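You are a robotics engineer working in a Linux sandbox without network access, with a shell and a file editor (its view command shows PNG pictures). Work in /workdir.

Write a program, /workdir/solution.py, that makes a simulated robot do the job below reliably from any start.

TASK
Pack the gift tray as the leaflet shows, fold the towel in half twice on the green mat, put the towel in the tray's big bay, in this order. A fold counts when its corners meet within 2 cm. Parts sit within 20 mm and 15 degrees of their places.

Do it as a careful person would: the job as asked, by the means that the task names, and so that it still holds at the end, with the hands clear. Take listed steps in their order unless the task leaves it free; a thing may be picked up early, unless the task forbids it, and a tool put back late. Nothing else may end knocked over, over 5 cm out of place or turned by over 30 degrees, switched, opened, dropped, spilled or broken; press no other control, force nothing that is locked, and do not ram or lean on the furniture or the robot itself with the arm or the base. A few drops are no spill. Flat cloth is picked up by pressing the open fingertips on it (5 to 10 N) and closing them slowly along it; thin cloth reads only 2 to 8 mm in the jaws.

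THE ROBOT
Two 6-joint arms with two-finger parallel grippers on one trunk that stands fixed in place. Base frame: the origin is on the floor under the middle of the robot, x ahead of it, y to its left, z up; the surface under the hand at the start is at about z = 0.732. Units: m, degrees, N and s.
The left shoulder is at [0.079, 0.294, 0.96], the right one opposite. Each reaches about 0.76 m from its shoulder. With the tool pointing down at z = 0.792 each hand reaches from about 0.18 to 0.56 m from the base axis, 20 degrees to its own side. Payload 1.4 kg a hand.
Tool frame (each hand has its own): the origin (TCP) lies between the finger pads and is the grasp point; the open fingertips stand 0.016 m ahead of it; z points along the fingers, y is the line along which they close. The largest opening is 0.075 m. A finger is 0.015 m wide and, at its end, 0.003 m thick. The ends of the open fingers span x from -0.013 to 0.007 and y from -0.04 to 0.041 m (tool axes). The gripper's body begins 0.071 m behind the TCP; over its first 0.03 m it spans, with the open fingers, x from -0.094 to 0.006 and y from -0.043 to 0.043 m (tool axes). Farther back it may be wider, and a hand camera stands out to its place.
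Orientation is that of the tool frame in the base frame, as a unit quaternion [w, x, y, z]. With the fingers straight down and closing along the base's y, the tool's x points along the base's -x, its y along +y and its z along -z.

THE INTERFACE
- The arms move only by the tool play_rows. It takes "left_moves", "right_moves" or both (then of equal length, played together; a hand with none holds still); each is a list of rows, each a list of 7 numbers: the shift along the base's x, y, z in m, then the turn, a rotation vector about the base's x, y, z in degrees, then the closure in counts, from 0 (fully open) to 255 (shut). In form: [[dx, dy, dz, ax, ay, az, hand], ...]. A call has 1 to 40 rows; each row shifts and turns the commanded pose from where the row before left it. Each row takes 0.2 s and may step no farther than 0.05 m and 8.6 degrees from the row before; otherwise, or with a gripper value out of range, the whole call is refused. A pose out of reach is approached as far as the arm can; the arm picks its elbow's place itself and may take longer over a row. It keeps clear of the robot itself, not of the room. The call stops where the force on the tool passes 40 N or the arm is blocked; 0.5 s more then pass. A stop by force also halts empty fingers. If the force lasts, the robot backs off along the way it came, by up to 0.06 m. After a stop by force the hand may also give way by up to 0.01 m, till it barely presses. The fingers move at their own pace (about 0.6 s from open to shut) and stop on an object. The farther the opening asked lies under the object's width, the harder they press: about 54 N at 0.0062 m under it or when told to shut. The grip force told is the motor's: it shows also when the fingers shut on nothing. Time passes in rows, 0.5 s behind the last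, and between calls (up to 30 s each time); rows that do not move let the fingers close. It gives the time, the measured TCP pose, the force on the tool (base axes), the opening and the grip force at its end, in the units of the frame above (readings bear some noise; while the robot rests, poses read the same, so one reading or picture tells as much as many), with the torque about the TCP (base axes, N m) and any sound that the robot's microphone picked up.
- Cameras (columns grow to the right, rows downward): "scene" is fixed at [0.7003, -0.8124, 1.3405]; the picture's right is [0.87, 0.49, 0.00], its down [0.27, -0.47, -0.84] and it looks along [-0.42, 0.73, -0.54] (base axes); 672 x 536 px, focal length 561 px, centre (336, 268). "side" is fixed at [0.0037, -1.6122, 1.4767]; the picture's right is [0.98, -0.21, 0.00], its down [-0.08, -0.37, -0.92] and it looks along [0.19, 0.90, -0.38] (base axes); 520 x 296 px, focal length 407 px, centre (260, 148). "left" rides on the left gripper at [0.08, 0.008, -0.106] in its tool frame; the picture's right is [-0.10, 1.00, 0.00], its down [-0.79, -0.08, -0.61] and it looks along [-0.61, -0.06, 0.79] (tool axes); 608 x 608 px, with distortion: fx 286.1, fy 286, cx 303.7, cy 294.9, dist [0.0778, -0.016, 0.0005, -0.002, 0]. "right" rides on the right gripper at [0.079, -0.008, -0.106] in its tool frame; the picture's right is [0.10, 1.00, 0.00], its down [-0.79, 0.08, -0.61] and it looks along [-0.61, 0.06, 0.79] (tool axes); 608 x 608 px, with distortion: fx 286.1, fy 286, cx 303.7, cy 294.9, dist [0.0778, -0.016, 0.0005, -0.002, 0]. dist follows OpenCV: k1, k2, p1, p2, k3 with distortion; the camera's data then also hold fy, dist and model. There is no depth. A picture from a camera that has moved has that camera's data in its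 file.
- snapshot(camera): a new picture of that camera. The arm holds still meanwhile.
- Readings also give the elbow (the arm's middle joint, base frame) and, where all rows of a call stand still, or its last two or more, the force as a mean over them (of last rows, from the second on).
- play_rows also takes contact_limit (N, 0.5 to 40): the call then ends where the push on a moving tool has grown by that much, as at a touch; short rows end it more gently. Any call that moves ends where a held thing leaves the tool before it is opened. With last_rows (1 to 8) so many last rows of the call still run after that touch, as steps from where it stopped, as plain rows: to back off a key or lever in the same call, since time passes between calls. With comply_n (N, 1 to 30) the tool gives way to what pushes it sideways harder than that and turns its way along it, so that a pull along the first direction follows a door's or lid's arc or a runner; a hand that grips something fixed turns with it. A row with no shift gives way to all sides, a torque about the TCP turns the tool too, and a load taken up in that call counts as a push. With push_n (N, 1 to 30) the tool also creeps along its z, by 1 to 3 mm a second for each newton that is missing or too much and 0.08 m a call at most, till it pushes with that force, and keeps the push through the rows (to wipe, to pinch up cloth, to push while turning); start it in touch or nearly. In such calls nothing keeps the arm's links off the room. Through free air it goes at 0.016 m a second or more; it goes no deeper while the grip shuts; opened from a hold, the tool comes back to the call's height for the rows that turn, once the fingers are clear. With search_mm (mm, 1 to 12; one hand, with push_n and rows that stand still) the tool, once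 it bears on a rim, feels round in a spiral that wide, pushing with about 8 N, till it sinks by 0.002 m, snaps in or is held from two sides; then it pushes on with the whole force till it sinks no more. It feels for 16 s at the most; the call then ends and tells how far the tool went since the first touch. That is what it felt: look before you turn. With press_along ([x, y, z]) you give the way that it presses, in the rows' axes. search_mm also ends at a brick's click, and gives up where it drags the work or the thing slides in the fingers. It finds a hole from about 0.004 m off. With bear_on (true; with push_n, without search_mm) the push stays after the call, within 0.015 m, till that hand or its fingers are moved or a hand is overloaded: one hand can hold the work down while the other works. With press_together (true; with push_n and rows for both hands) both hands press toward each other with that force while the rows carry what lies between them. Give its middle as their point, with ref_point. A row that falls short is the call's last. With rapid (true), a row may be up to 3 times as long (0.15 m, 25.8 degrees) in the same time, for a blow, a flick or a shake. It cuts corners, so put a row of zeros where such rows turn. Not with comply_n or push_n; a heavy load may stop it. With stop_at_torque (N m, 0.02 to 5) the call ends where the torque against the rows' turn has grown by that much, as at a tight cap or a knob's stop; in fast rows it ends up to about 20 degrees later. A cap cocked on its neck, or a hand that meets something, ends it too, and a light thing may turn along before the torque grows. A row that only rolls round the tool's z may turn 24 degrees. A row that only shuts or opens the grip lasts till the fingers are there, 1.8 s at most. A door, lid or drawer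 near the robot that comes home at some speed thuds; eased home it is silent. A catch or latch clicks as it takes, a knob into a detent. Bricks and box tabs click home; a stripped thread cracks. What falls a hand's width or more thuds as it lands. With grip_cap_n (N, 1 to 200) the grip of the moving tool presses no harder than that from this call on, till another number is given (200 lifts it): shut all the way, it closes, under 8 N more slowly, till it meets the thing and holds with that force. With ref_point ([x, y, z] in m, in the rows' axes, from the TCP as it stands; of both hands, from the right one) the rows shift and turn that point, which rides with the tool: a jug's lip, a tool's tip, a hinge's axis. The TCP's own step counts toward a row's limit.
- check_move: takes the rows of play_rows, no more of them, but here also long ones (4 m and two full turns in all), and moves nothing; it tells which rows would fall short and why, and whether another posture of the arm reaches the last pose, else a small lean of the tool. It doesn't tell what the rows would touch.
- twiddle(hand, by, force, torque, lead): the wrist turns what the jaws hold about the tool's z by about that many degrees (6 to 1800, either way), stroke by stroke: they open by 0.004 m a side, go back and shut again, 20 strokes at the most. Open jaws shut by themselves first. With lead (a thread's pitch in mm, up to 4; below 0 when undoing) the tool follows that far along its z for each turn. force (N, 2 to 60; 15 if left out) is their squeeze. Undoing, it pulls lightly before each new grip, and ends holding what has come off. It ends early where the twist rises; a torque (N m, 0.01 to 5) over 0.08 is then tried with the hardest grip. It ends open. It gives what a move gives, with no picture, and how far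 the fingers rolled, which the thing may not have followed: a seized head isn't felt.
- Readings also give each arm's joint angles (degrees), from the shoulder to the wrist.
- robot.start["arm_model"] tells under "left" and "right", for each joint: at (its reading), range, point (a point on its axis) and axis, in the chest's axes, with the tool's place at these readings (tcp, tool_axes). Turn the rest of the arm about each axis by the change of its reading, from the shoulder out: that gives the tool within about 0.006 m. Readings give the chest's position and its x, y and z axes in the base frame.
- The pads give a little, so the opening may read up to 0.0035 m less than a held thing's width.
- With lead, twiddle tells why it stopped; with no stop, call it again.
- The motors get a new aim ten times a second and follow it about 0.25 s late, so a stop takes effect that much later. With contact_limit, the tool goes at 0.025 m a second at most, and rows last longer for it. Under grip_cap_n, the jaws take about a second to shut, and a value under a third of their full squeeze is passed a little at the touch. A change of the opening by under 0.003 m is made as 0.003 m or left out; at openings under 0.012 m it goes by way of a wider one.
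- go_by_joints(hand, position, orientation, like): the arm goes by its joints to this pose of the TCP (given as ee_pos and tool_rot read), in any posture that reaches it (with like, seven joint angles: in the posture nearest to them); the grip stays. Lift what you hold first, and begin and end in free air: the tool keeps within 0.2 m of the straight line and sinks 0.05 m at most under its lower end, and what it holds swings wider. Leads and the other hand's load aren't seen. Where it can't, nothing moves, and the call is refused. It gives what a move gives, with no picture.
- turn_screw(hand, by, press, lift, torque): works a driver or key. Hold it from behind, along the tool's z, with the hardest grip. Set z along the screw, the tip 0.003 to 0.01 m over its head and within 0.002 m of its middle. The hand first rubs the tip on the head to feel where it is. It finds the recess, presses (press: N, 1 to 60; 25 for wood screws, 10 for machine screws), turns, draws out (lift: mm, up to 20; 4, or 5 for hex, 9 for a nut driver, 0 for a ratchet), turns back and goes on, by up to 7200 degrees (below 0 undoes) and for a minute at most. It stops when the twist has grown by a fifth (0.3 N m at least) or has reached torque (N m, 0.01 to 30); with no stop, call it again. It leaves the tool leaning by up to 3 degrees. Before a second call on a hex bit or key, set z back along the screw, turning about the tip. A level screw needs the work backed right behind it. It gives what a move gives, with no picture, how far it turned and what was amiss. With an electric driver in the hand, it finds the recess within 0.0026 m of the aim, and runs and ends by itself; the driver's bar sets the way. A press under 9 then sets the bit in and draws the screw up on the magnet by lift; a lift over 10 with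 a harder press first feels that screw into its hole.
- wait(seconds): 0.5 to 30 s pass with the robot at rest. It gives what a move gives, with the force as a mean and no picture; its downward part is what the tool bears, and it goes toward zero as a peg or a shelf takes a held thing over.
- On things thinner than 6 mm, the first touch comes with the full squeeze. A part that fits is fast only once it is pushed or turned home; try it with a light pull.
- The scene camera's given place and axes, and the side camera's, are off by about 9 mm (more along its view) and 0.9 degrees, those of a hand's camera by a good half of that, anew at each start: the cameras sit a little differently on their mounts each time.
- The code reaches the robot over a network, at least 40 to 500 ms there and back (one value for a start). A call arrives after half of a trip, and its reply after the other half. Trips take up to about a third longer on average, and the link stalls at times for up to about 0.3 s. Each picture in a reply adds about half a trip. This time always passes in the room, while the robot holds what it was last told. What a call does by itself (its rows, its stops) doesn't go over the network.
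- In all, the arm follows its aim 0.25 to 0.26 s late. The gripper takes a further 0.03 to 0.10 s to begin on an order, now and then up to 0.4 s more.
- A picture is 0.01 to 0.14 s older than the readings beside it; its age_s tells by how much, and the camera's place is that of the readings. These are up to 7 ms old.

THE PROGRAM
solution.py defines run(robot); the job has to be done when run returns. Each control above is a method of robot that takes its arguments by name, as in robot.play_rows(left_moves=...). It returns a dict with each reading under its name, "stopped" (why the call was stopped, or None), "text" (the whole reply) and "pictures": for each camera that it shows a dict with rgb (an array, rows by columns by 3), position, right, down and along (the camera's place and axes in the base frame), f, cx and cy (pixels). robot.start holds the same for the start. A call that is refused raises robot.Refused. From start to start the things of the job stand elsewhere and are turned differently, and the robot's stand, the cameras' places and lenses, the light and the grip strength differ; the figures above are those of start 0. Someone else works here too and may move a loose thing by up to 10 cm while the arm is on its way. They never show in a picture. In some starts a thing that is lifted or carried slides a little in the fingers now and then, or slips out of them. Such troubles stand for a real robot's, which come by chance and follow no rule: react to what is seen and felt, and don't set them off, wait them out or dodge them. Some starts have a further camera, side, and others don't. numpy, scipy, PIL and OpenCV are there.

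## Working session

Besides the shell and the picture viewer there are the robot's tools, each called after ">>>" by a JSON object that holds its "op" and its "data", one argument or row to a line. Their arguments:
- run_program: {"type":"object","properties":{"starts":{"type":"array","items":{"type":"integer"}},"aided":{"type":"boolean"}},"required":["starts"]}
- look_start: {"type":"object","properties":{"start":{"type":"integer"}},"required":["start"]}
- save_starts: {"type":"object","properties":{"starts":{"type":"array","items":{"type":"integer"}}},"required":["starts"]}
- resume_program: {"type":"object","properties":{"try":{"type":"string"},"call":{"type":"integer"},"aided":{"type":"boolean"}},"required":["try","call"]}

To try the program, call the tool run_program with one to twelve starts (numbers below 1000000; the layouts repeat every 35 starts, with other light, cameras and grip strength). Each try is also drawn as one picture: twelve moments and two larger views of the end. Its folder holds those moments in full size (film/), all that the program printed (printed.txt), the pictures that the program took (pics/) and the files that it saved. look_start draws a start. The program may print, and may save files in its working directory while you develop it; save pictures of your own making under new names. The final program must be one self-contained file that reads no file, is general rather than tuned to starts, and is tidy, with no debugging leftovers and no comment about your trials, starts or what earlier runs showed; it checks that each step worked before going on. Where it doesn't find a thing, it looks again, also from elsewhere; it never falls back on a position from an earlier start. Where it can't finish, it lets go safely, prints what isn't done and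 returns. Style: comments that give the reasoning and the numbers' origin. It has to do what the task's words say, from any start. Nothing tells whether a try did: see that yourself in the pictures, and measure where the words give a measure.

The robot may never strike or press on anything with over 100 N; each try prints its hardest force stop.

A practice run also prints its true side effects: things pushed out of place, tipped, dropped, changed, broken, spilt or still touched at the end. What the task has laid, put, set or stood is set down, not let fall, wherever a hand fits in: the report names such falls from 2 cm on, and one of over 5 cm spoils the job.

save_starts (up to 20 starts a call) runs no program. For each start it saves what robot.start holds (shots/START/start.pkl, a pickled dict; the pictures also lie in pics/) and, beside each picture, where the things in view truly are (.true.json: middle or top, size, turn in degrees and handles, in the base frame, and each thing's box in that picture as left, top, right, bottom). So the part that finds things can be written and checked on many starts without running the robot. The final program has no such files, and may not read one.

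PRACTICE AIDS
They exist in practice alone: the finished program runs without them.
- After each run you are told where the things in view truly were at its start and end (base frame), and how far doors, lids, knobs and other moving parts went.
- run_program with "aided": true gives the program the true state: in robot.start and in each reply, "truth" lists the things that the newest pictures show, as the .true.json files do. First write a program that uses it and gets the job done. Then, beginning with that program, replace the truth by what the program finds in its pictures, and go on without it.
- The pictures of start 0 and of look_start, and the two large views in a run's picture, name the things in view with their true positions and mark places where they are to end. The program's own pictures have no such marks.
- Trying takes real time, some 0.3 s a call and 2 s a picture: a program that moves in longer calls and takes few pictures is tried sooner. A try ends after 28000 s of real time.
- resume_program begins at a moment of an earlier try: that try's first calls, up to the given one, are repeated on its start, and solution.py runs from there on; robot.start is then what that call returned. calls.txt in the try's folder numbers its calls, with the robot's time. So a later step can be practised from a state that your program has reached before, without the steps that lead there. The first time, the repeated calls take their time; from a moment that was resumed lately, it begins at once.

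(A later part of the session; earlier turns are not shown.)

View /workdir/pics/m.png

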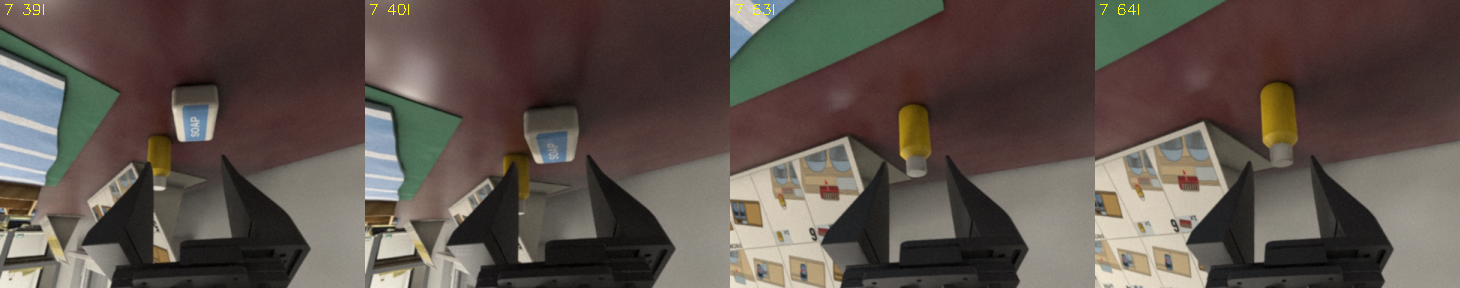

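```bash
cd /workdir; ls; wc -l src/* dev/*.py
```

```text
data
dev
mont.py
pics
runs
shots
solution.py
src
start0
tools_list.py
   205 src/a_geom.py
   405 src/b_calib.py
   132 src/c_parts.py
    76 src/d_space.py
   196 src/e_arms.py
    91 src/f_survey.py
   165 src/g_sight.py
   202 src/h_plan.py
   118 src/i_pack.py
  1590 dev/_sol.py
    48 dev/aid.py
     9 dev/build.py
    21 dev/carve.py
    10 dev/chk_survey.py
    67 dev/doe.py
    11 dev/ds.py
    23 dev/e1.py
    24 dev/e2.py
    18 dev/e3.py
    17 dev/e4.py
     5 dev/e5.py
     8 dev/e6.py
    11 dev/e7.py
    12 dev/e8.py
    10 dev/ev.py
    59 dev/fitm.py
    27 dev/geo.py
     7 dev/geo2.py
    44 dev/kin.py
    35 dev/kin_.py
    21 dev/ld.py
    22 dev/lib0.py
    17 dev/mkdata.py
    44 dev/mot.py
    12 dev/ov.py
    67 dev/pnp.py
     9 dev/sh.py
    10 dev/sh2.py
    19 dev/stereo.py
    22 dev/t_cal.py
     7 dev/t_cal2.py
    24 dev/t_col.py
    36 dev/t_col2.py
    19 dev/t_ev.py
    41 dev/t_plan.py
    16 dev/t_sur.py
    21 dev/t_wb.py
    29 dev/truthsight.py
   105 dev/tw.py
  4187 total
```

```bash
cd /workdir; cat src/a_geom.py src/b_calib.py
```

```text
"""Pack the bath-set gift tray, fold the towel twice and lay it in the tray's big bay.

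The readings put a hand up to some degrees off, so the program first calibrates both arms and
their cameras on the mat and the tray, and then plans in true coordinates (m, degrees).
"""
import collections
import functools
import itertools
import math

import cv2
import numpy as np
from scipy import ndimage, spatial

HANDS = ("left", "right")
UP = np.array([0.0, 0.0, 1.0])

# Sizes of the things of the job. Heights are above the floor.
TABLE_Z = 0.730
MAT_Z = 0.732
MAT_HALF = np.array([0.160, 0.210])
TRAY_HALF = np.array([0.135, 0.185])
TRAY_TOP_Z = 0.766
TRAY_FLOOR_Z = 0.735


class Trouble(Exception):
    """A step of the job could not be done."""


# ---------------------------------------------------------------------------------------------
# Poses and kinematics
# ---------------------------------------------------------------------------------------------

def rotation(vector):
    return cv2.Rodrigues(np.radians(np.asarray(vector, float)))[0]


def rotation_vector(matrix):
    return np.degrees(cv2.Rodrigues(np.ascontiguousarray(matrix))[0].ravel())


def rot_x(angle):
    c, s = math.cos(math.radians(angle)), math.sin(math.radians(angle))
    return np.array([[1, 0, 0], [0, c, -s], [0, s, c]])


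def rot_y(angle):
    c, s = math.cos(math.radians(angle)), math.sin(math.radians(angle))
    return np.array([[c, 0, s], [0, 1, 0], [-s, 0, c]])


def rot_z(angle):
    c, s = math.cos(math.radians(angle)), math.sin(math.radians(angle))
    return np.array([[c, -s, 0], [s, c, 0], [0, 0, 1]])


def wrap(angle, period=360.0):
    return (angle + period / 2) % period - period / 2


def unit(vector):
    return vector / np.maximum(np.linalg.norm(vector, axis=-1, keepdims=True), 1e-12)


def pose(position, axes=None):
    result = np.eye(4)
    result[:3, 3] = position
    if axes is not None:
        result[:3, :3] = axes
    return result


def flat_pose(x, y, z, yaw):
    return pose((x, y, z), rot_z(yaw))


def yaw_of(frame):
    return math.degrees(math.atan2(frame[1, 0], frame[0, 0]))


def inverse(frame):
    return pose(-frame[:3, :3].T @ frame[:3, 3], frame[:3, :3].T)


def carry(frame, points):
    """Points given in a frame, in that frame's parent."""
    return np.asarray(points, float) @ frame[:3, :3].T + frame[:3, 3]


def shifted(frame, shift):
    return pose(frame[:3, 3] + shift, frame[:3, :3])


def blend(a, b, share):
    turn = rotation(share * rotation_vector(b[:3, :3] @ a[:3, :3].T))
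    return pose(a[:3, 3] + share * (b[:3, 3] - a[:3, 3]), turn @ a[:3, :3])


def gap(a, b):
    """Distance and angle between two poses."""
    return (np.linalg.norm(b[:3, 3] - a[:3, 3]),
            np.linalg.norm(rotation_vector(b[:3, :3] @ a[:3, :3].T)))


def box_corners(low, high):
    return np.array(list(itertools.product(*zip(low, high))), float)


def box_surface(low, high, spacing):
    """Points on the faces of a box."""
    lines = [np.linspace(a, b, 2 + int((b - a) / spacing)) for a, b in zip(low, high)]
    points = np.stack(np.meshgrid(*lines, indexing="ij"), -1).reshape(-1, 3)
    return points[(np.isclose(points, low) | np.isclose(points, high)).any(1)]


def tool_axes(heading, tilt, bank=0.0):
    """Fingers down, the camera looking towards `heading`, the fingers tilted that way by `tilt`.

    Without bank the closing line stays level, so both fingertips are equally high.
    """
    return rot_z(heading) @ rot_y(-tilt) @ rot_x(bank) @ np.diag([-1.0, 1.0, -1.0])


# Link lengths and joint ranges as arm_model gives them (its locked third joint is left out).
SHOULDER_OFFSET, UPPER_ARM, FOREARM, WRIST_LINK = 0.020, 0.2640, 0.2522, 0.0740
FOREARM_BEND = 13.75
TCP_FROM_WRIST = np.array([0.0437, 0.0, 0.1663])
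JOINT_RANGE = np.array([[-148, 173], [-88, 118], [2, 175], [-88, 88], [2, 178], [-118, 118]], float)
MIRROR = {"left": -1.0, "right": 1.0}
ARM_BASE = {"left": np.array([0.06, 0.30, 0.96]), "right": np.array([0.06, -0.30, 0.96])}


def arm_chain(hand, joints):
    """The tool's pose, a point on each joint's axis, and each joint's axis."""
    side = MIRROR[hand]
    plane = rot_z(side * joints[0])
    shoulder = ARM_BASE[hand] + plane[:, 0] * SHOULDER_OFFSET
    elbow = shoulder + plane @ rot_y(joints[1])[:, 2] * UPPER_ARM
    pitch = elbow + plane @ rot_y(joints[1] + joints[2] - FOREARM_BEND)[:, 2] * FOREARM
    link = plane @ rot_y(joints[1] + joints[2] + joints[3])
    wrist = pitch + link[:, 2] * WRIST_LINK
    axes = link @ rot_x(side * (joints[4] - 90)) @ rot_z(side * joints[5])
    across = plane[:, 1]
    return (pose(wrist + axes @ TCP_FROM_WRIST, axes),
            np.array([ARM_BASE[hand], shoulder, elbow, pitch, wrist, wrist]),
            np.array([side * UP, across, across, across, side * link[:, 0], side * axes[:, 2]]))


def solve_arm(hand, tools):
    """The joint angles (elbow up) for one tool pose or an array of them; NaN where too far away."""
    side = MIRROR[hand]
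    x, y, z = np.moveaxis(tools[..., :3, 3] - tools[..., :3, :3] @ TCP_FROM_WRIST - ARM_BASE[hand], -1, 0)
    bearing = np.arctan2(y, x)
    # The tool's axes as seen in the arm's own upright plane.
    c, s = np.cos(bearing)[..., None], np.sin(bearing)[..., None]
    ahead = c * tools[..., 0, :3] + s * tools[..., 1, :3]
    aside = c * tools[..., 1, :3] - s * tools[..., 0, :3]
    pitch = np.arctan2(ahead[..., 2], tools[..., 2, 2]) % (2 * np.pi)
    swing = -np.arcsin(np.clip(aside[..., 2], -1, 1))
    roll = np.arctan2(aside[..., 0], aside[..., 1])
    out = np.hypot(x, y) - SHOULDER_OFFSET - WRIST_LINK * np.sin(pitch)
    up = z - WRIST_LINK * np.cos(pitch)
    cosine = (out ** 2 + up ** 2 - UPPER_ARM ** 2 - FOREARM ** 2) / (2 * UPPER_ARM * FOREARM)
    bend = np.arccos(np.where(np.abs(cosine) <= 1, cosine, np.nan))
    shoulder = np.arctan2(out, up) - np.arctan2(FOREARM * np.sin(bend), UPPER_ARM + FOREARM * cosine)
    elbow = bend + math.radians(FOREARM_BEND)
    return np.degrees(np.stack([side * bearing, shoulder, elbow, pitch - shoulder - elbow,
                                np.pi / 2 + side * swing, side * roll], -1))


def joint_room(joints):
    """Degrees to the nearest joint limit; an elbow within 10 degrees of straight counts as one."""
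    room = np.minimum(joints - JOINT_RANGE[:, 0], JOINT_RANGE[:, 1] - joints).min(-1)
    return np.nan_to_num(np.minimum(room, joints[..., 2] - FOREARM_BEND - 10), nan=-180.0)


def gravity_torques(tool, points, axes):
    """Rough torque of the arm's own weight about each joint (N m), from masses of a light arm."""
    masses = np.array([1.2, 0.5, 0.6, 0.4, 0.4, 0.7])
    places = np.array([(points[1] + points[2]) / 2, points[2], (points[2] + points[3]) / 2,
                       points[3], points[4], points[4] + tool[:3, :3] @ (0.01, 0.0, 0.07)])
    beyond = np.arange(6) >= np.array([0, 0, 2, 4, 5, 5])[:, None]
    lever = (beyond * masses) @ places - (beyond @ masses)[:, None] * points
    return 9.81 * (lever[:, 0] * axes[:, 1] - lever[:, 1] * axes[:, 0])


# One finger, seen from the side and from the camera (tool axes, stereo from two openings):
# for each z, the x of its flaring far edge and its thickness. Its near edge is straight.
FINGER_NEAR_X = 0.0055
FINGERTIP_Z = 0.016
FINGER_Z = np.array([16, 10, 2, -4, -9, -14, -20, -26, -34, -42, -49, -55, -60]) * 1e-3
FINGER_FAR_X = np.array([-6, -10.5, -18.5, -24, -28.5, -33.5, -38, -44, -53, -64, -77, -90, -92]) * 1e-3
FINGER_THICKNESS = np.array([3.2, 3.9, 5.3, 6.4, 7.3, 8.6, 10.3, 12.8, 16.3, 19.0, 21.8, 23.6, 24]) * 1e-3
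FINGER_PAD = 0.001      # the visible inner face lies this far behind the opening that is read
OPEN = 0.075


def finger_points(opening, side):
    """Corners of one finger's cross-sections: (section, corner, xyz), outer corners first."""
    inner = np.full_like(FINGER_Z, side * (opening / 2 + FINGER_PAD))
    outer = side * (opening / 2 + FINGER_THICKNESS)
    near = np.full_like(FINGER_Z, FINGER_NEAR_X)
    return np.stack([np.c_[near, outer, FINGER_Z], np.c_[FINGER_FAR_X, outer, FINGER_Z],
                     np.c_[FINGER_FAR_X, inner, FINGER_Z], np.c_[near, inner, FINGER_Z]], axis=1)


# ---------------------------------------------------------------------------------------------
# Pictures
# ---------------------------------------------------------------------------------------------

def sample(image, pixels):
    """Bilinear values of an image at a two-dimensional array of pixel positions."""
    pixels = pixels.astype(np.float32)
    return cv2.remap(image, pixels[..., 0], pixels[..., 1], cv2.INTER_LINEAR,
                     borderMode=cv2.BORDER_CONSTANT)


def disc(radius):
    return cv2.getStructuringElement(cv2.MORPH_ELLIPSE, (2 * radius + 1, 2 * radius + 1))


def grown(mask, radius):
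    return cv2.dilate(mask.astype(np.uint8), disc(radius)) > 0


def opened(mask, radius):
    return cv2.morphologyEx(mask.astype(np.uint8), cv2.MORPH_OPEN, disc(radius)) > 0


def fill_hull(image, pixels, value):
    hull = cv2.convexHull(np.round(np.clip(pixels, -3e4, 3e4) * 16).astype(np.int32))
    cv2.fillConvexPoly(image, hull, value, cv2.LINE_8, 4)


def outline_points(colours, inside, outside, least_area):
    """Points, to a fraction of a pixel, where a region of one kind borders on another."""
    inside = opened(inside, 1).astype(np.uint8)
    height, width = inside.shape
    steps = np.arange(-4, 4.01, 0.5)
    found = [np.zeros((0, 2))]
    for contour in cv2.findContours(inside, cv2.RETR_LIST, cv2.CHAIN_APPROX_NONE)[0]:
        if cv2.contourArea(contour) < least_area:
            continue
        points = contour[:, 0].astype(float)
        along = unit(np.roll(points, -5, 0) - np.roll(points, 5, 0))
        points, normals = points[::3], np.c_[-along[::3, 1], along[::3, 0]]
        keep = (points.min(1) > 7) & (points[:, 0] < width - 8) & (points[:, 1] < height - 8)
        beside = np.round(points + 5 * normals).astype(int)
        keep[keep] = outside[beside[keep, 1], beside[keep, 0]]
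        points, normals = points[keep], normals[keep]
        if not len(points):
            continue
        # The edge lies where the share of the inner colour along the normal adds up to.
        values = sample(colours, points[:, None] + normals[:, None] * steps[:, None])
        outer = values[:, -2:].mean(1)
        step = values[:, :2].mean(1) - outer
        share = np.einsum("nkc,nc->nk", values - outer[:, None], step)
        share = np.clip(share / ((step ** 2).sum(1)[:, None] + 1e-6), 0, 1)
        found.append(points + normals * (share.sum(1) * 0.5 - 4.25)[:, None])
    return np.vstack(found)


class View:
    """One picture with its lens and its place; for a hand camera also the arm's state."""

    def __init__(self, picture, hand=None, joints=None, slack=None, opening=None):
        self.rgb = picture["rgb"]
        self.height, self.width = self.rgb.shape[:2]
        self.focus = np.array([picture["f"], picture.get("fy", picture["f"])], float)
        self.centre = np.array([picture["cx"], picture["cy"]], float)
        self.distortion = np.array(picture.get("dist", np.zeros(5)), float)
        u, _, v = np.linalg.svd(np.array([picture[k] for k in ("right", "down", "along")]).T)
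        self.camera = pose(picture["position"], u @ v)
        self.hand, self.joints, self.slack, self.opening = hand, joints, slack, opening
        self.tool = None
        self.clear = np.ones((self.height, self.width), bool)    # not hidden by the own hand

    def classify(self, gains):
        """Sort the pixels by colour shares, which shade and exposure leave alone."""
        self.colours = cv2.GaussianBlur(self.rgb.astype(np.float32), (0, 0), 1.0)
        self.colours = self.colours * gains.astype(np.float32) + 4     # 4 calms the dark pixels
        self.brightness = self.colours.sum(2)
        self.shares = self.colours / self.brightness[..., None]
        r, g, b = np.moveaxis(self.shares, 2, 0)
        self.green = (g - r > 0.04) & (g - b > 0.02)
        self.wood = (g - b > 0.075) & (r - g > 0.035)
        self.table = (r - g > 0.05) & (g - b < 0.045)
        self.blue = (b - r > 0.07) & (b > g)

    def pixels_of(self, local):
        """Pixels of points in the camera's frame; those behind it land far outside."""
        x, y = np.moveaxis(local[..., :2] / np.maximum(local[..., 2:], 1e-4), -1, 0)
        k1, k2, p1, p2, k3 = self.distortion
        r2 = np.minimum(x * x + y * y, 2.6)      # the lens model ends at the picture's corners
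        radial = 1 + r2 * (k1 + r2 * (k2 + r2 * k3))
        xc, yc = np.clip(x, -1.6, 1.6), np.clip(y, -1.6, 1.6)
        bent = np.stack([x * radial + 2 * p1 * xc * yc + p2 * (r2 + 2 * xc * xc),
                         y * radial + p1 * (r2 + 2 * yc * yc) + 2 * p2 * xc * yc], -1)
        return bent * self.focus + self.centre

    def project(self, points):
        return self.pixels_of((np.asarray(points, float) - self.camera[:3, 3]) @ self.camera[:3, :3])

    def depths(self, points):
        return (np.asarray(points, float) - self.camera[:3, 3]) @ self.camera[:3, 2]

    def rays(self, pixels):
        """Directions through pixels, in the camera's frame, scaled to a depth of 1."""
        pixels = np.asarray(pixels, float).reshape(-1, 2)
        rays = np.c_[(pixels - self.centre) / self.focus, np.ones(len(pixels))]
        for _ in range(6):
            rays[:, :2] += (pixels - self.pixels_of(rays)) / self.focus / 1.1
        return rays

    def on_plane(self, pixels, z):
        rays = self.rays(pixels) @ self.camera[:3, :3].T
        depth = (z - self.camera[2, 3]) / np.minimum(rays[:, 2:], -1e-3)
        return self.camera[:3, 3] + rays * depth

    def mask_hand(self, mount):
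        """Mark what the fingers and the gripper's body hide."""
        hidden = np.zeros((self.height, self.width), np.uint8)
        to_camera = inverse(mount)
        for side in (-1, 1):
            finger = self.pixels_of(carry(to_camera, finger_points(self.opening, side)))
            for first in range(0, len(finger) - 1, 3):
                fill_hull(hidden, finger[first:first + 4].reshape(-1, 2), 1)
        # Everything below the fingers' bases in the picture is the gripper, or of no use.
        edge = [(FINGER_NEAR_X, y, -0.053) for y in np.linspace(-0.11, 0.11, 12)]
        below = np.vstack([self.pixels_of(carry(to_camera, edge)),
                           [(2 * self.width, 2 * self.height), (-self.width, 2 * self.height)]])
        cv2.fillPoly(hidden, [np.round(below).astype(np.int32)], 1)
        self.clear = ~grown(hidden, 3)

    def fixture_edges(self):
        """Rays along the outlines of the mat and of the tray."""
        table = self.table & self.clear
        mat = outline_points(self.colours, self.green & self.clear, table, 300)
        tray = outline_points(self.colours, self.wood & self.clear,
                              table | (self.green & self.clear), 3000)
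        return self.rays(mat), self.rays(tray)


class Grid:
    """A map of the table top as an array with x along its rows and y along its columns."""

    def __init__(self, low, high, cell):
        self.low, self.cell = np.array(low, float), cell
        xs, ys = (np.arange(a, b, cell) for a, b in zip(low, high))
        self.points = np.stack(np.meshgrid(xs, ys, indexing="ij"), -1)
        self.shape = self.points.shape[:2]

    def lookup(self, view, z):
        """The pixel of every cell at height z."""
        return view.project(np.dstack([self.points, np.full(self.shape, z)]))

    def gather(self, views, z, layer):
        """Per cell, the sum over the views of layer(view) where the cell is in sight."""
        return sum(sample((layer(view) * view.clear).astype(np.float32), self.lookup(view, z))
                   for view in views)

    def index(self, points):
        cells = np.round((np.asarray(points)[..., :2] - self.low) / self.cell).astype(int)
        return (np.clip(cells[..., 0], 0, self.shape[0] - 1),
                np.clip(cells[..., 1], 0, self.shape[1] - 1))

    def local(self, frame):
        """The cells' x and y in a frame that lies flat."""
        return (self.points - frame[:2, 3]) @ frame[:2, :2]


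TABLE_GRID = Grid((0.0, -0.95), (1.0, 0.85), 0.005)


def find_rectangle(evidence, half, yaws=range(-88, 92, 4)):
    """The place (x, y, yaw) of a rectangle of known size with most evidence in it, least around."""
    border = 0.025
    reach = int(np.linalg.norm(half + border) / TABLE_GRID.cell) + 1
    offsets = np.stack(np.mgrid[-reach:reach + 1, -reach:reach + 1], -1) * TABLE_GRID.cell
    best = (-math.inf, None)
    for yaw in yaws:
        outside = (np.abs(offsets @ rot_z(yaw)[:2, :2]) - half).max(-1)
        inside, around = outside <= 0, (outside > 0) & (outside <= border)
        score = cv2.filter2D(np.clip(evidence, -1, 1).astype(np.float32), -1,
                             (inside / inside.sum() - around / around.sum() / 2).astype(np.float32),
                             borderType=cv2.BORDER_CONSTANT)
        cell = np.unravel_index(score.argmax(), score.shape)
        if score[cell] > best[0]:
            best = (score[cell], np.append(TABLE_GRID.points[cell], yaw))
    return best[1]


# ---------------------------------------------------------------------------------------------
# Calibration
# ---------------------------------------------------------------------------------------------

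# Per arm: joint offsets (degrees), sag (degrees per N m), turn (degrees) and shift (mm) of its
# base, turn and shift of the camera on its mount. Typical values and spreads of this robot:
OFFSET, SAG, BASE_TURN, BASE_SHIFT = slice(0, 6), slice(6, 12), slice(12, 15), slice(15, 18)
MOUNT_TURN, MOUNT_SHIFT, MOUNT = slice(18, 21), slice(21, 24), slice(18, 24)
ARM_TYPICAL = np.array([0] * 6 + [0, 0.04, 0.1, 0.65, 1.0, 0] + [0, -0.8, 0] + [0] * 9, float)
ARM_SPREAD = np.array([0.8, 1.2, 1.2, 2.5, 2.0, 1.2] + [0.01, 0.08, 0.15, 0.5, 0.6, 0.5]
                      + [0.3, 0.5, 0.3] + [8, 4, 4] + [0.6] * 3 + [5, 5, 9], float)
BACKLASH = np.array([0.12, 0.07, 0.03, 0.02, 0.04, 0.03])    # degrees that a joint trails
JOINT_SCATTER = 0.06    # degrees per joint that this model leaves unexplained
EDGE_NOISE = 1.2        # px; far above the scatter, as neighbouring edge points err together


def nominal_mount(hand):
    """The hand camera's pose in the tool frame, as the robot's description gives it."""
    side = MIRROR[hand]
    along = unit(np.array([-0.609, 0.060 * side, 0.791]))
    right = unit(np.cross(along, np.cross([0.098 * side, 0.995, 0.0], along)))
    return pose((0.0795, -0.0077 * side, -0.1063), np.c_[right, np.cross(along, right), along])


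def moved_mount(hand, change):
    mount = nominal_mount(hand)
    return pose(mount[:3, 3] + change[3:] * 1e-3, rotation(change[:3]) @ mount[:3, :3])


def fit_mount(hand, views):
    """Find the camera on its mount from the outline of the open fingers in its own pictures.

    Averaged over the views, the background is a coloured blur and the fingers stay dark grey.
    Returns the mount's turn and shift, and their covariance.
    """
    view = views[0]
    image = np.mean([3 * v.colours.max(2) - 2 * v.colours.min(2) for v in views], axis=0)
    image = np.log(image).astype(np.float32)
    starts, ends = [], []
    for side in (-1, 1):
        finger = finger_points(OPEN, side)
        # Round the silhouette: up the near outer edge, over the tip, down the far inner edge.
        line = np.vstack([finger[10::-1, 0], finger[:1, 3], finger[:7, 2]])[::side]
        for a, b in zip(line, line[1:]):
            count = 1 + int(np.linalg.norm(b - a) / 0.002)
            starts += [a + (b - a) * (k + 0.4) / count for k in range(count)]
            ends += [a + (b - a) * (k + 0.6) / count for k in range(count)]

    def outline(change):
        to_camera = inverse(moved_mount(hand, change))
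        a, b = (view.pixels_of(carry(to_camera, points)) for points in (starts, ends))
        along = unit(b - a)
        return (a + b) / 2, np.c_[-along[:, 1], along[:, 0]]

    def contrast(shift):
        points, normals = outline(np.r_[0, 0, 0, shift])
        values = sample(image, points[:, None] + normals[:, None] * np.array([[-4], [4]]))
        return np.clip(values[:, 1] - values[:, 0], -0.5, 0.5).mean()

    # The mount is mostly off along the view, so search that way farthest.
    axes = nominal_mount(hand)[:3, :3]
    shifts = itertools.product(np.arange(-15, 16, 2.5), np.arange(-15, 16, 2.5), range(-28, 29, 4))
    change = np.r_[0, 0, 0, max((axes @ shift for shift in shifts), key=contrast)]
    prior = np.diag(ARM_SPREAD[MOUNT] ** -2)
    for reach in (7, 5, 3, 2, 2):
        points, normals = outline(change)
        steps = np.arange(-reach, reach + 0.01, 0.5)
        rise = np.diff(np.exp(sample(image, points[:, None] + normals[:, None] * steps[:, None])))
        weights = np.maximum(rise - 0.4 * rise.max(1, keepdims=True), 0) + 1e-9
        misses = weights @ (steps[1:] - 0.25) / weights.sum(1)
        slopes = np.array([((outline(change + 0.01 * e)[0] - points) * normals).sum(1) / 0.01
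                           for e in np.eye(6)]).T
        trust = 1 / (1 + (2 * misses / reach) ** 2) / 2.0 ** 2
        information = slopes.T @ (slopes * trust[:, None]) + prior
        change = change + np.linalg.solve(information, slopes.T @ (trust * misses) - prior @ change)
    return change, np.linalg.inv(information)


def outline_misses(camera, rays, place, half, heights):
    """By how many pixels rays pass outside the silhouette of an upright box at (x, y, yaw)."""
    rays = rays @ camera[:3, :3].T
    sides = []
    for z in heights:
        depth = (z - camera[2, 3]) / np.minimum(rays[:, 2:], -1e-3)
        local = (camera[:2, 3] + rays[:, :2] * depth - place[:2]) @ rot_z(place[2])[:2, :2]
        sides.append(np.c_[local - half, -local - half] / depth)
    return 286 * np.min(sides, axis=0).max(1)


class Calibration:
    """What is known of both arms' errors and of where the mat and the tray lie.

    Every picture that shows their outlines refines it, as in a Kalman filter.
    """
    ARM = {"left": slice(0, 24), "right": slice(24, 48)}
    MAT, TRAY = slice(48, 51), slice(51, 54)      # x and y in mm, yaw in degrees

    def __init__(self):
        self.state = np.r_[ARM_TYPICAL, ARM_TYPICAL, np.zeros(6)]
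        self.covariance = np.diag(np.r_[ARM_SPREAD, ARM_SPREAD, [40, 40, 8] * 2] ** 2)

    def place(self, which):
        return self.state[which] * (1e-3, 1e-3, 1)

    @property
    def mat(self):
        x, y, yaw = self.place(self.MAT)
        return flat_pose(x, y, MAT_Z, yaw)

    @property
    def tray(self):
        x, y, yaw = self.place(self.TRAY)
        return flat_pose(x, y, TRAY_FLOOR_Z, yaw)

    def reset(self, which, values, covariance):
        self.state[which] = values
        self.covariance[which, :] = self.covariance[:, which] = 0
        self.covariance[which, which] = covariance

    def loosen_tray(self, shift, turn):
        self.covariance[self.TRAY, self.TRAY] += np.diag([shift, shift, turn]) ** 2

    def set_mount(self, hand, change, covariance):
        first = self.ARM[hand].start
        self.reset(slice(first + MOUNT.start, first + MOUNT.stop), change, covariance)

    def mount(self, hand):
        return moved_mount(hand, self.state[self.ARM[hand]][MOUNT])

    def base(self, hand):
        errors = self.state[self.ARM[hand]]
        turn = rotation(errors[BASE_TURN])
        return pose(ARM_BASE[hand] - turn @ ARM_BASE[hand] + errors[BASE_SHIFT] * 1e-3, turn)

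    def joint_errors(self, hand, joints):
        errors = self.state[self.ARM[hand]]
        return errors[OFFSET] + errors[SAG] * gravity_torques(*arm_chain(hand, joints))

    def true_tool(self, hand, joints, slack=0.0):
        """Where the tool truly is at these joint readings."""
        true_joints = joints + self.joint_errors(hand, joints) + slack
        return self.base(hand) @ arm_chain(hand, true_joints)[0]

    def rough_joints(self, hand, tools):
        """For an array of tool poses, the joint readings, leaving out the arm's sag."""
        return solve_arm(hand, inverse(self.base(hand)) @ tools) - self.state[self.ARM[hand]][OFFSET]

    def joints_for(self, hand, tool):
        """The joint readings at which the tool truly has this pose; NaN if it is out of reach."""
        joints = self.rough_joints(hand, tool)
        if np.isnan(joints).any():
            return joints
        return joints - self.state[self.ARM[hand]][SAG] * gravity_torques(*arm_chain(hand, joints))

    def locate(self, view, scatter=0.0):
        view.tool = self.true_tool(view.hand, view.joints, view.slack + scatter)
        view.camera = view.tool @ self.mount(view.hand)

    def camera_slopes(self, view):
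        """How each error of the arm turns (degrees) and shifts (mm) the view's camera."""
        chain = arm_chain(view.hand, view.joints)

        def turns(axes, points):
            return np.c_[axes, np.cross(axes, view.camera[:3, 3] - points) * math.radians(1e3)].T

        def shifts(axes):
            return np.c_[np.zeros((3, 3)), axes].T

        joints, tool = turns(chain[2], chain[1]), view.tool[:3, :3].T
        return np.hstack([joints, joints * gravity_torques(*chain),
                          turns(np.eye(3), ARM_BASE[view.hand]), shifts(np.eye(3)),
                          turns(tool, view.camera[:3, 3]), shifts(tool)])

    def misses(self, view, edges, change=np.zeros(12)):
        """Misses of the mat's and the tray's outline, after a change of camera and places."""
        camera = pose(view.camera[:3, 3] + change[3:6] * 1e-3,
                      rotation(change[:3]) @ view.camera[:3, :3])
        mat, tray = (self.place(which) + step * (1e-3, 1e-3, 1)
                     for which, step in ((self.MAT, change[6:9]), (self.TRAY, change[9:])))
        return (outline_misses(camera, edges[0], mat, MAT_HALF, [MAT_Z]),
                outline_misses(camera, edges[1], tray, TRAY_HALF, [TABLE_Z, TRAY_TOP_Z]))

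    def refine(self, views, tolerances, with_tray=True, expected=None):
        """Fit the state to the outlines in the views, with ever tighter tolerances (px).

        The state is expected to be as it is, unless told otherwise. Returns the remaining misses
        on the mat and on the tray.
        """
        edges = [(mat, tray if with_tray else tray[:0]) for mat, tray in map(View.fixture_edges, views)]
        size = len(self.state)
        estimate = np.r_[self.state, np.zeros(6 * len(views))]
        before = estimate if expected is None else np.r_[expected, estimate[size:]]
        prior = np.eye(len(before)) / JOINT_SCATTER ** 2
        prior[:size, :size] = np.linalg.inv(self.covariance)
        for tolerance in tolerances:
            information, pull = prior.copy(), prior @ (before - estimate)
            for k, view in enumerate(views):
                own = slice(size + 6 * k, size + 6 * k + 6)
                self.locate(view, estimate[own])
                misses = np.concatenate(self.misses(view, edges[k]))
                slopes = np.array([np.concatenate(self.misses(view, edges[k], 0.01 * e)) - misses
                                   for e in np.eye(12)]).T / 0.01
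                trust = 1 / (1 + (misses / tolerance) ** 2) ** 2
                trust /= max(EDGE_NOISE, tolerance / 2) ** 2
                link = np.zeros((12, len(before)))
                link[:6, self.ARM[view.hand]] = self.camera_slopes(view)
                link[:6, own] = link[:6, self.ARM[view.hand]][:, OFFSET]
                link[6:, self.MAT.start:size] = np.eye(6)
                information += link.T @ (slopes.T @ (slopes * trust[:, None])) @ link
                pull -= link.T @ (slopes.T @ (trust * misses))
            estimate = estimate + np.linalg.solve(information, pull)
            self.state = estimate[:size].copy()
        self.covariance = np.linalg.inv(information)[:size, :size]
        for k, view in enumerate(views):
            self.locate(view, estimate[size + 6 * k:size + 6 * k + 6])
        misses = [self.misses(view, edge) for view, edge in zip(views, edges)]
        return [np.abs(np.concatenate(kind)) for kind in zip(*misses)]
```

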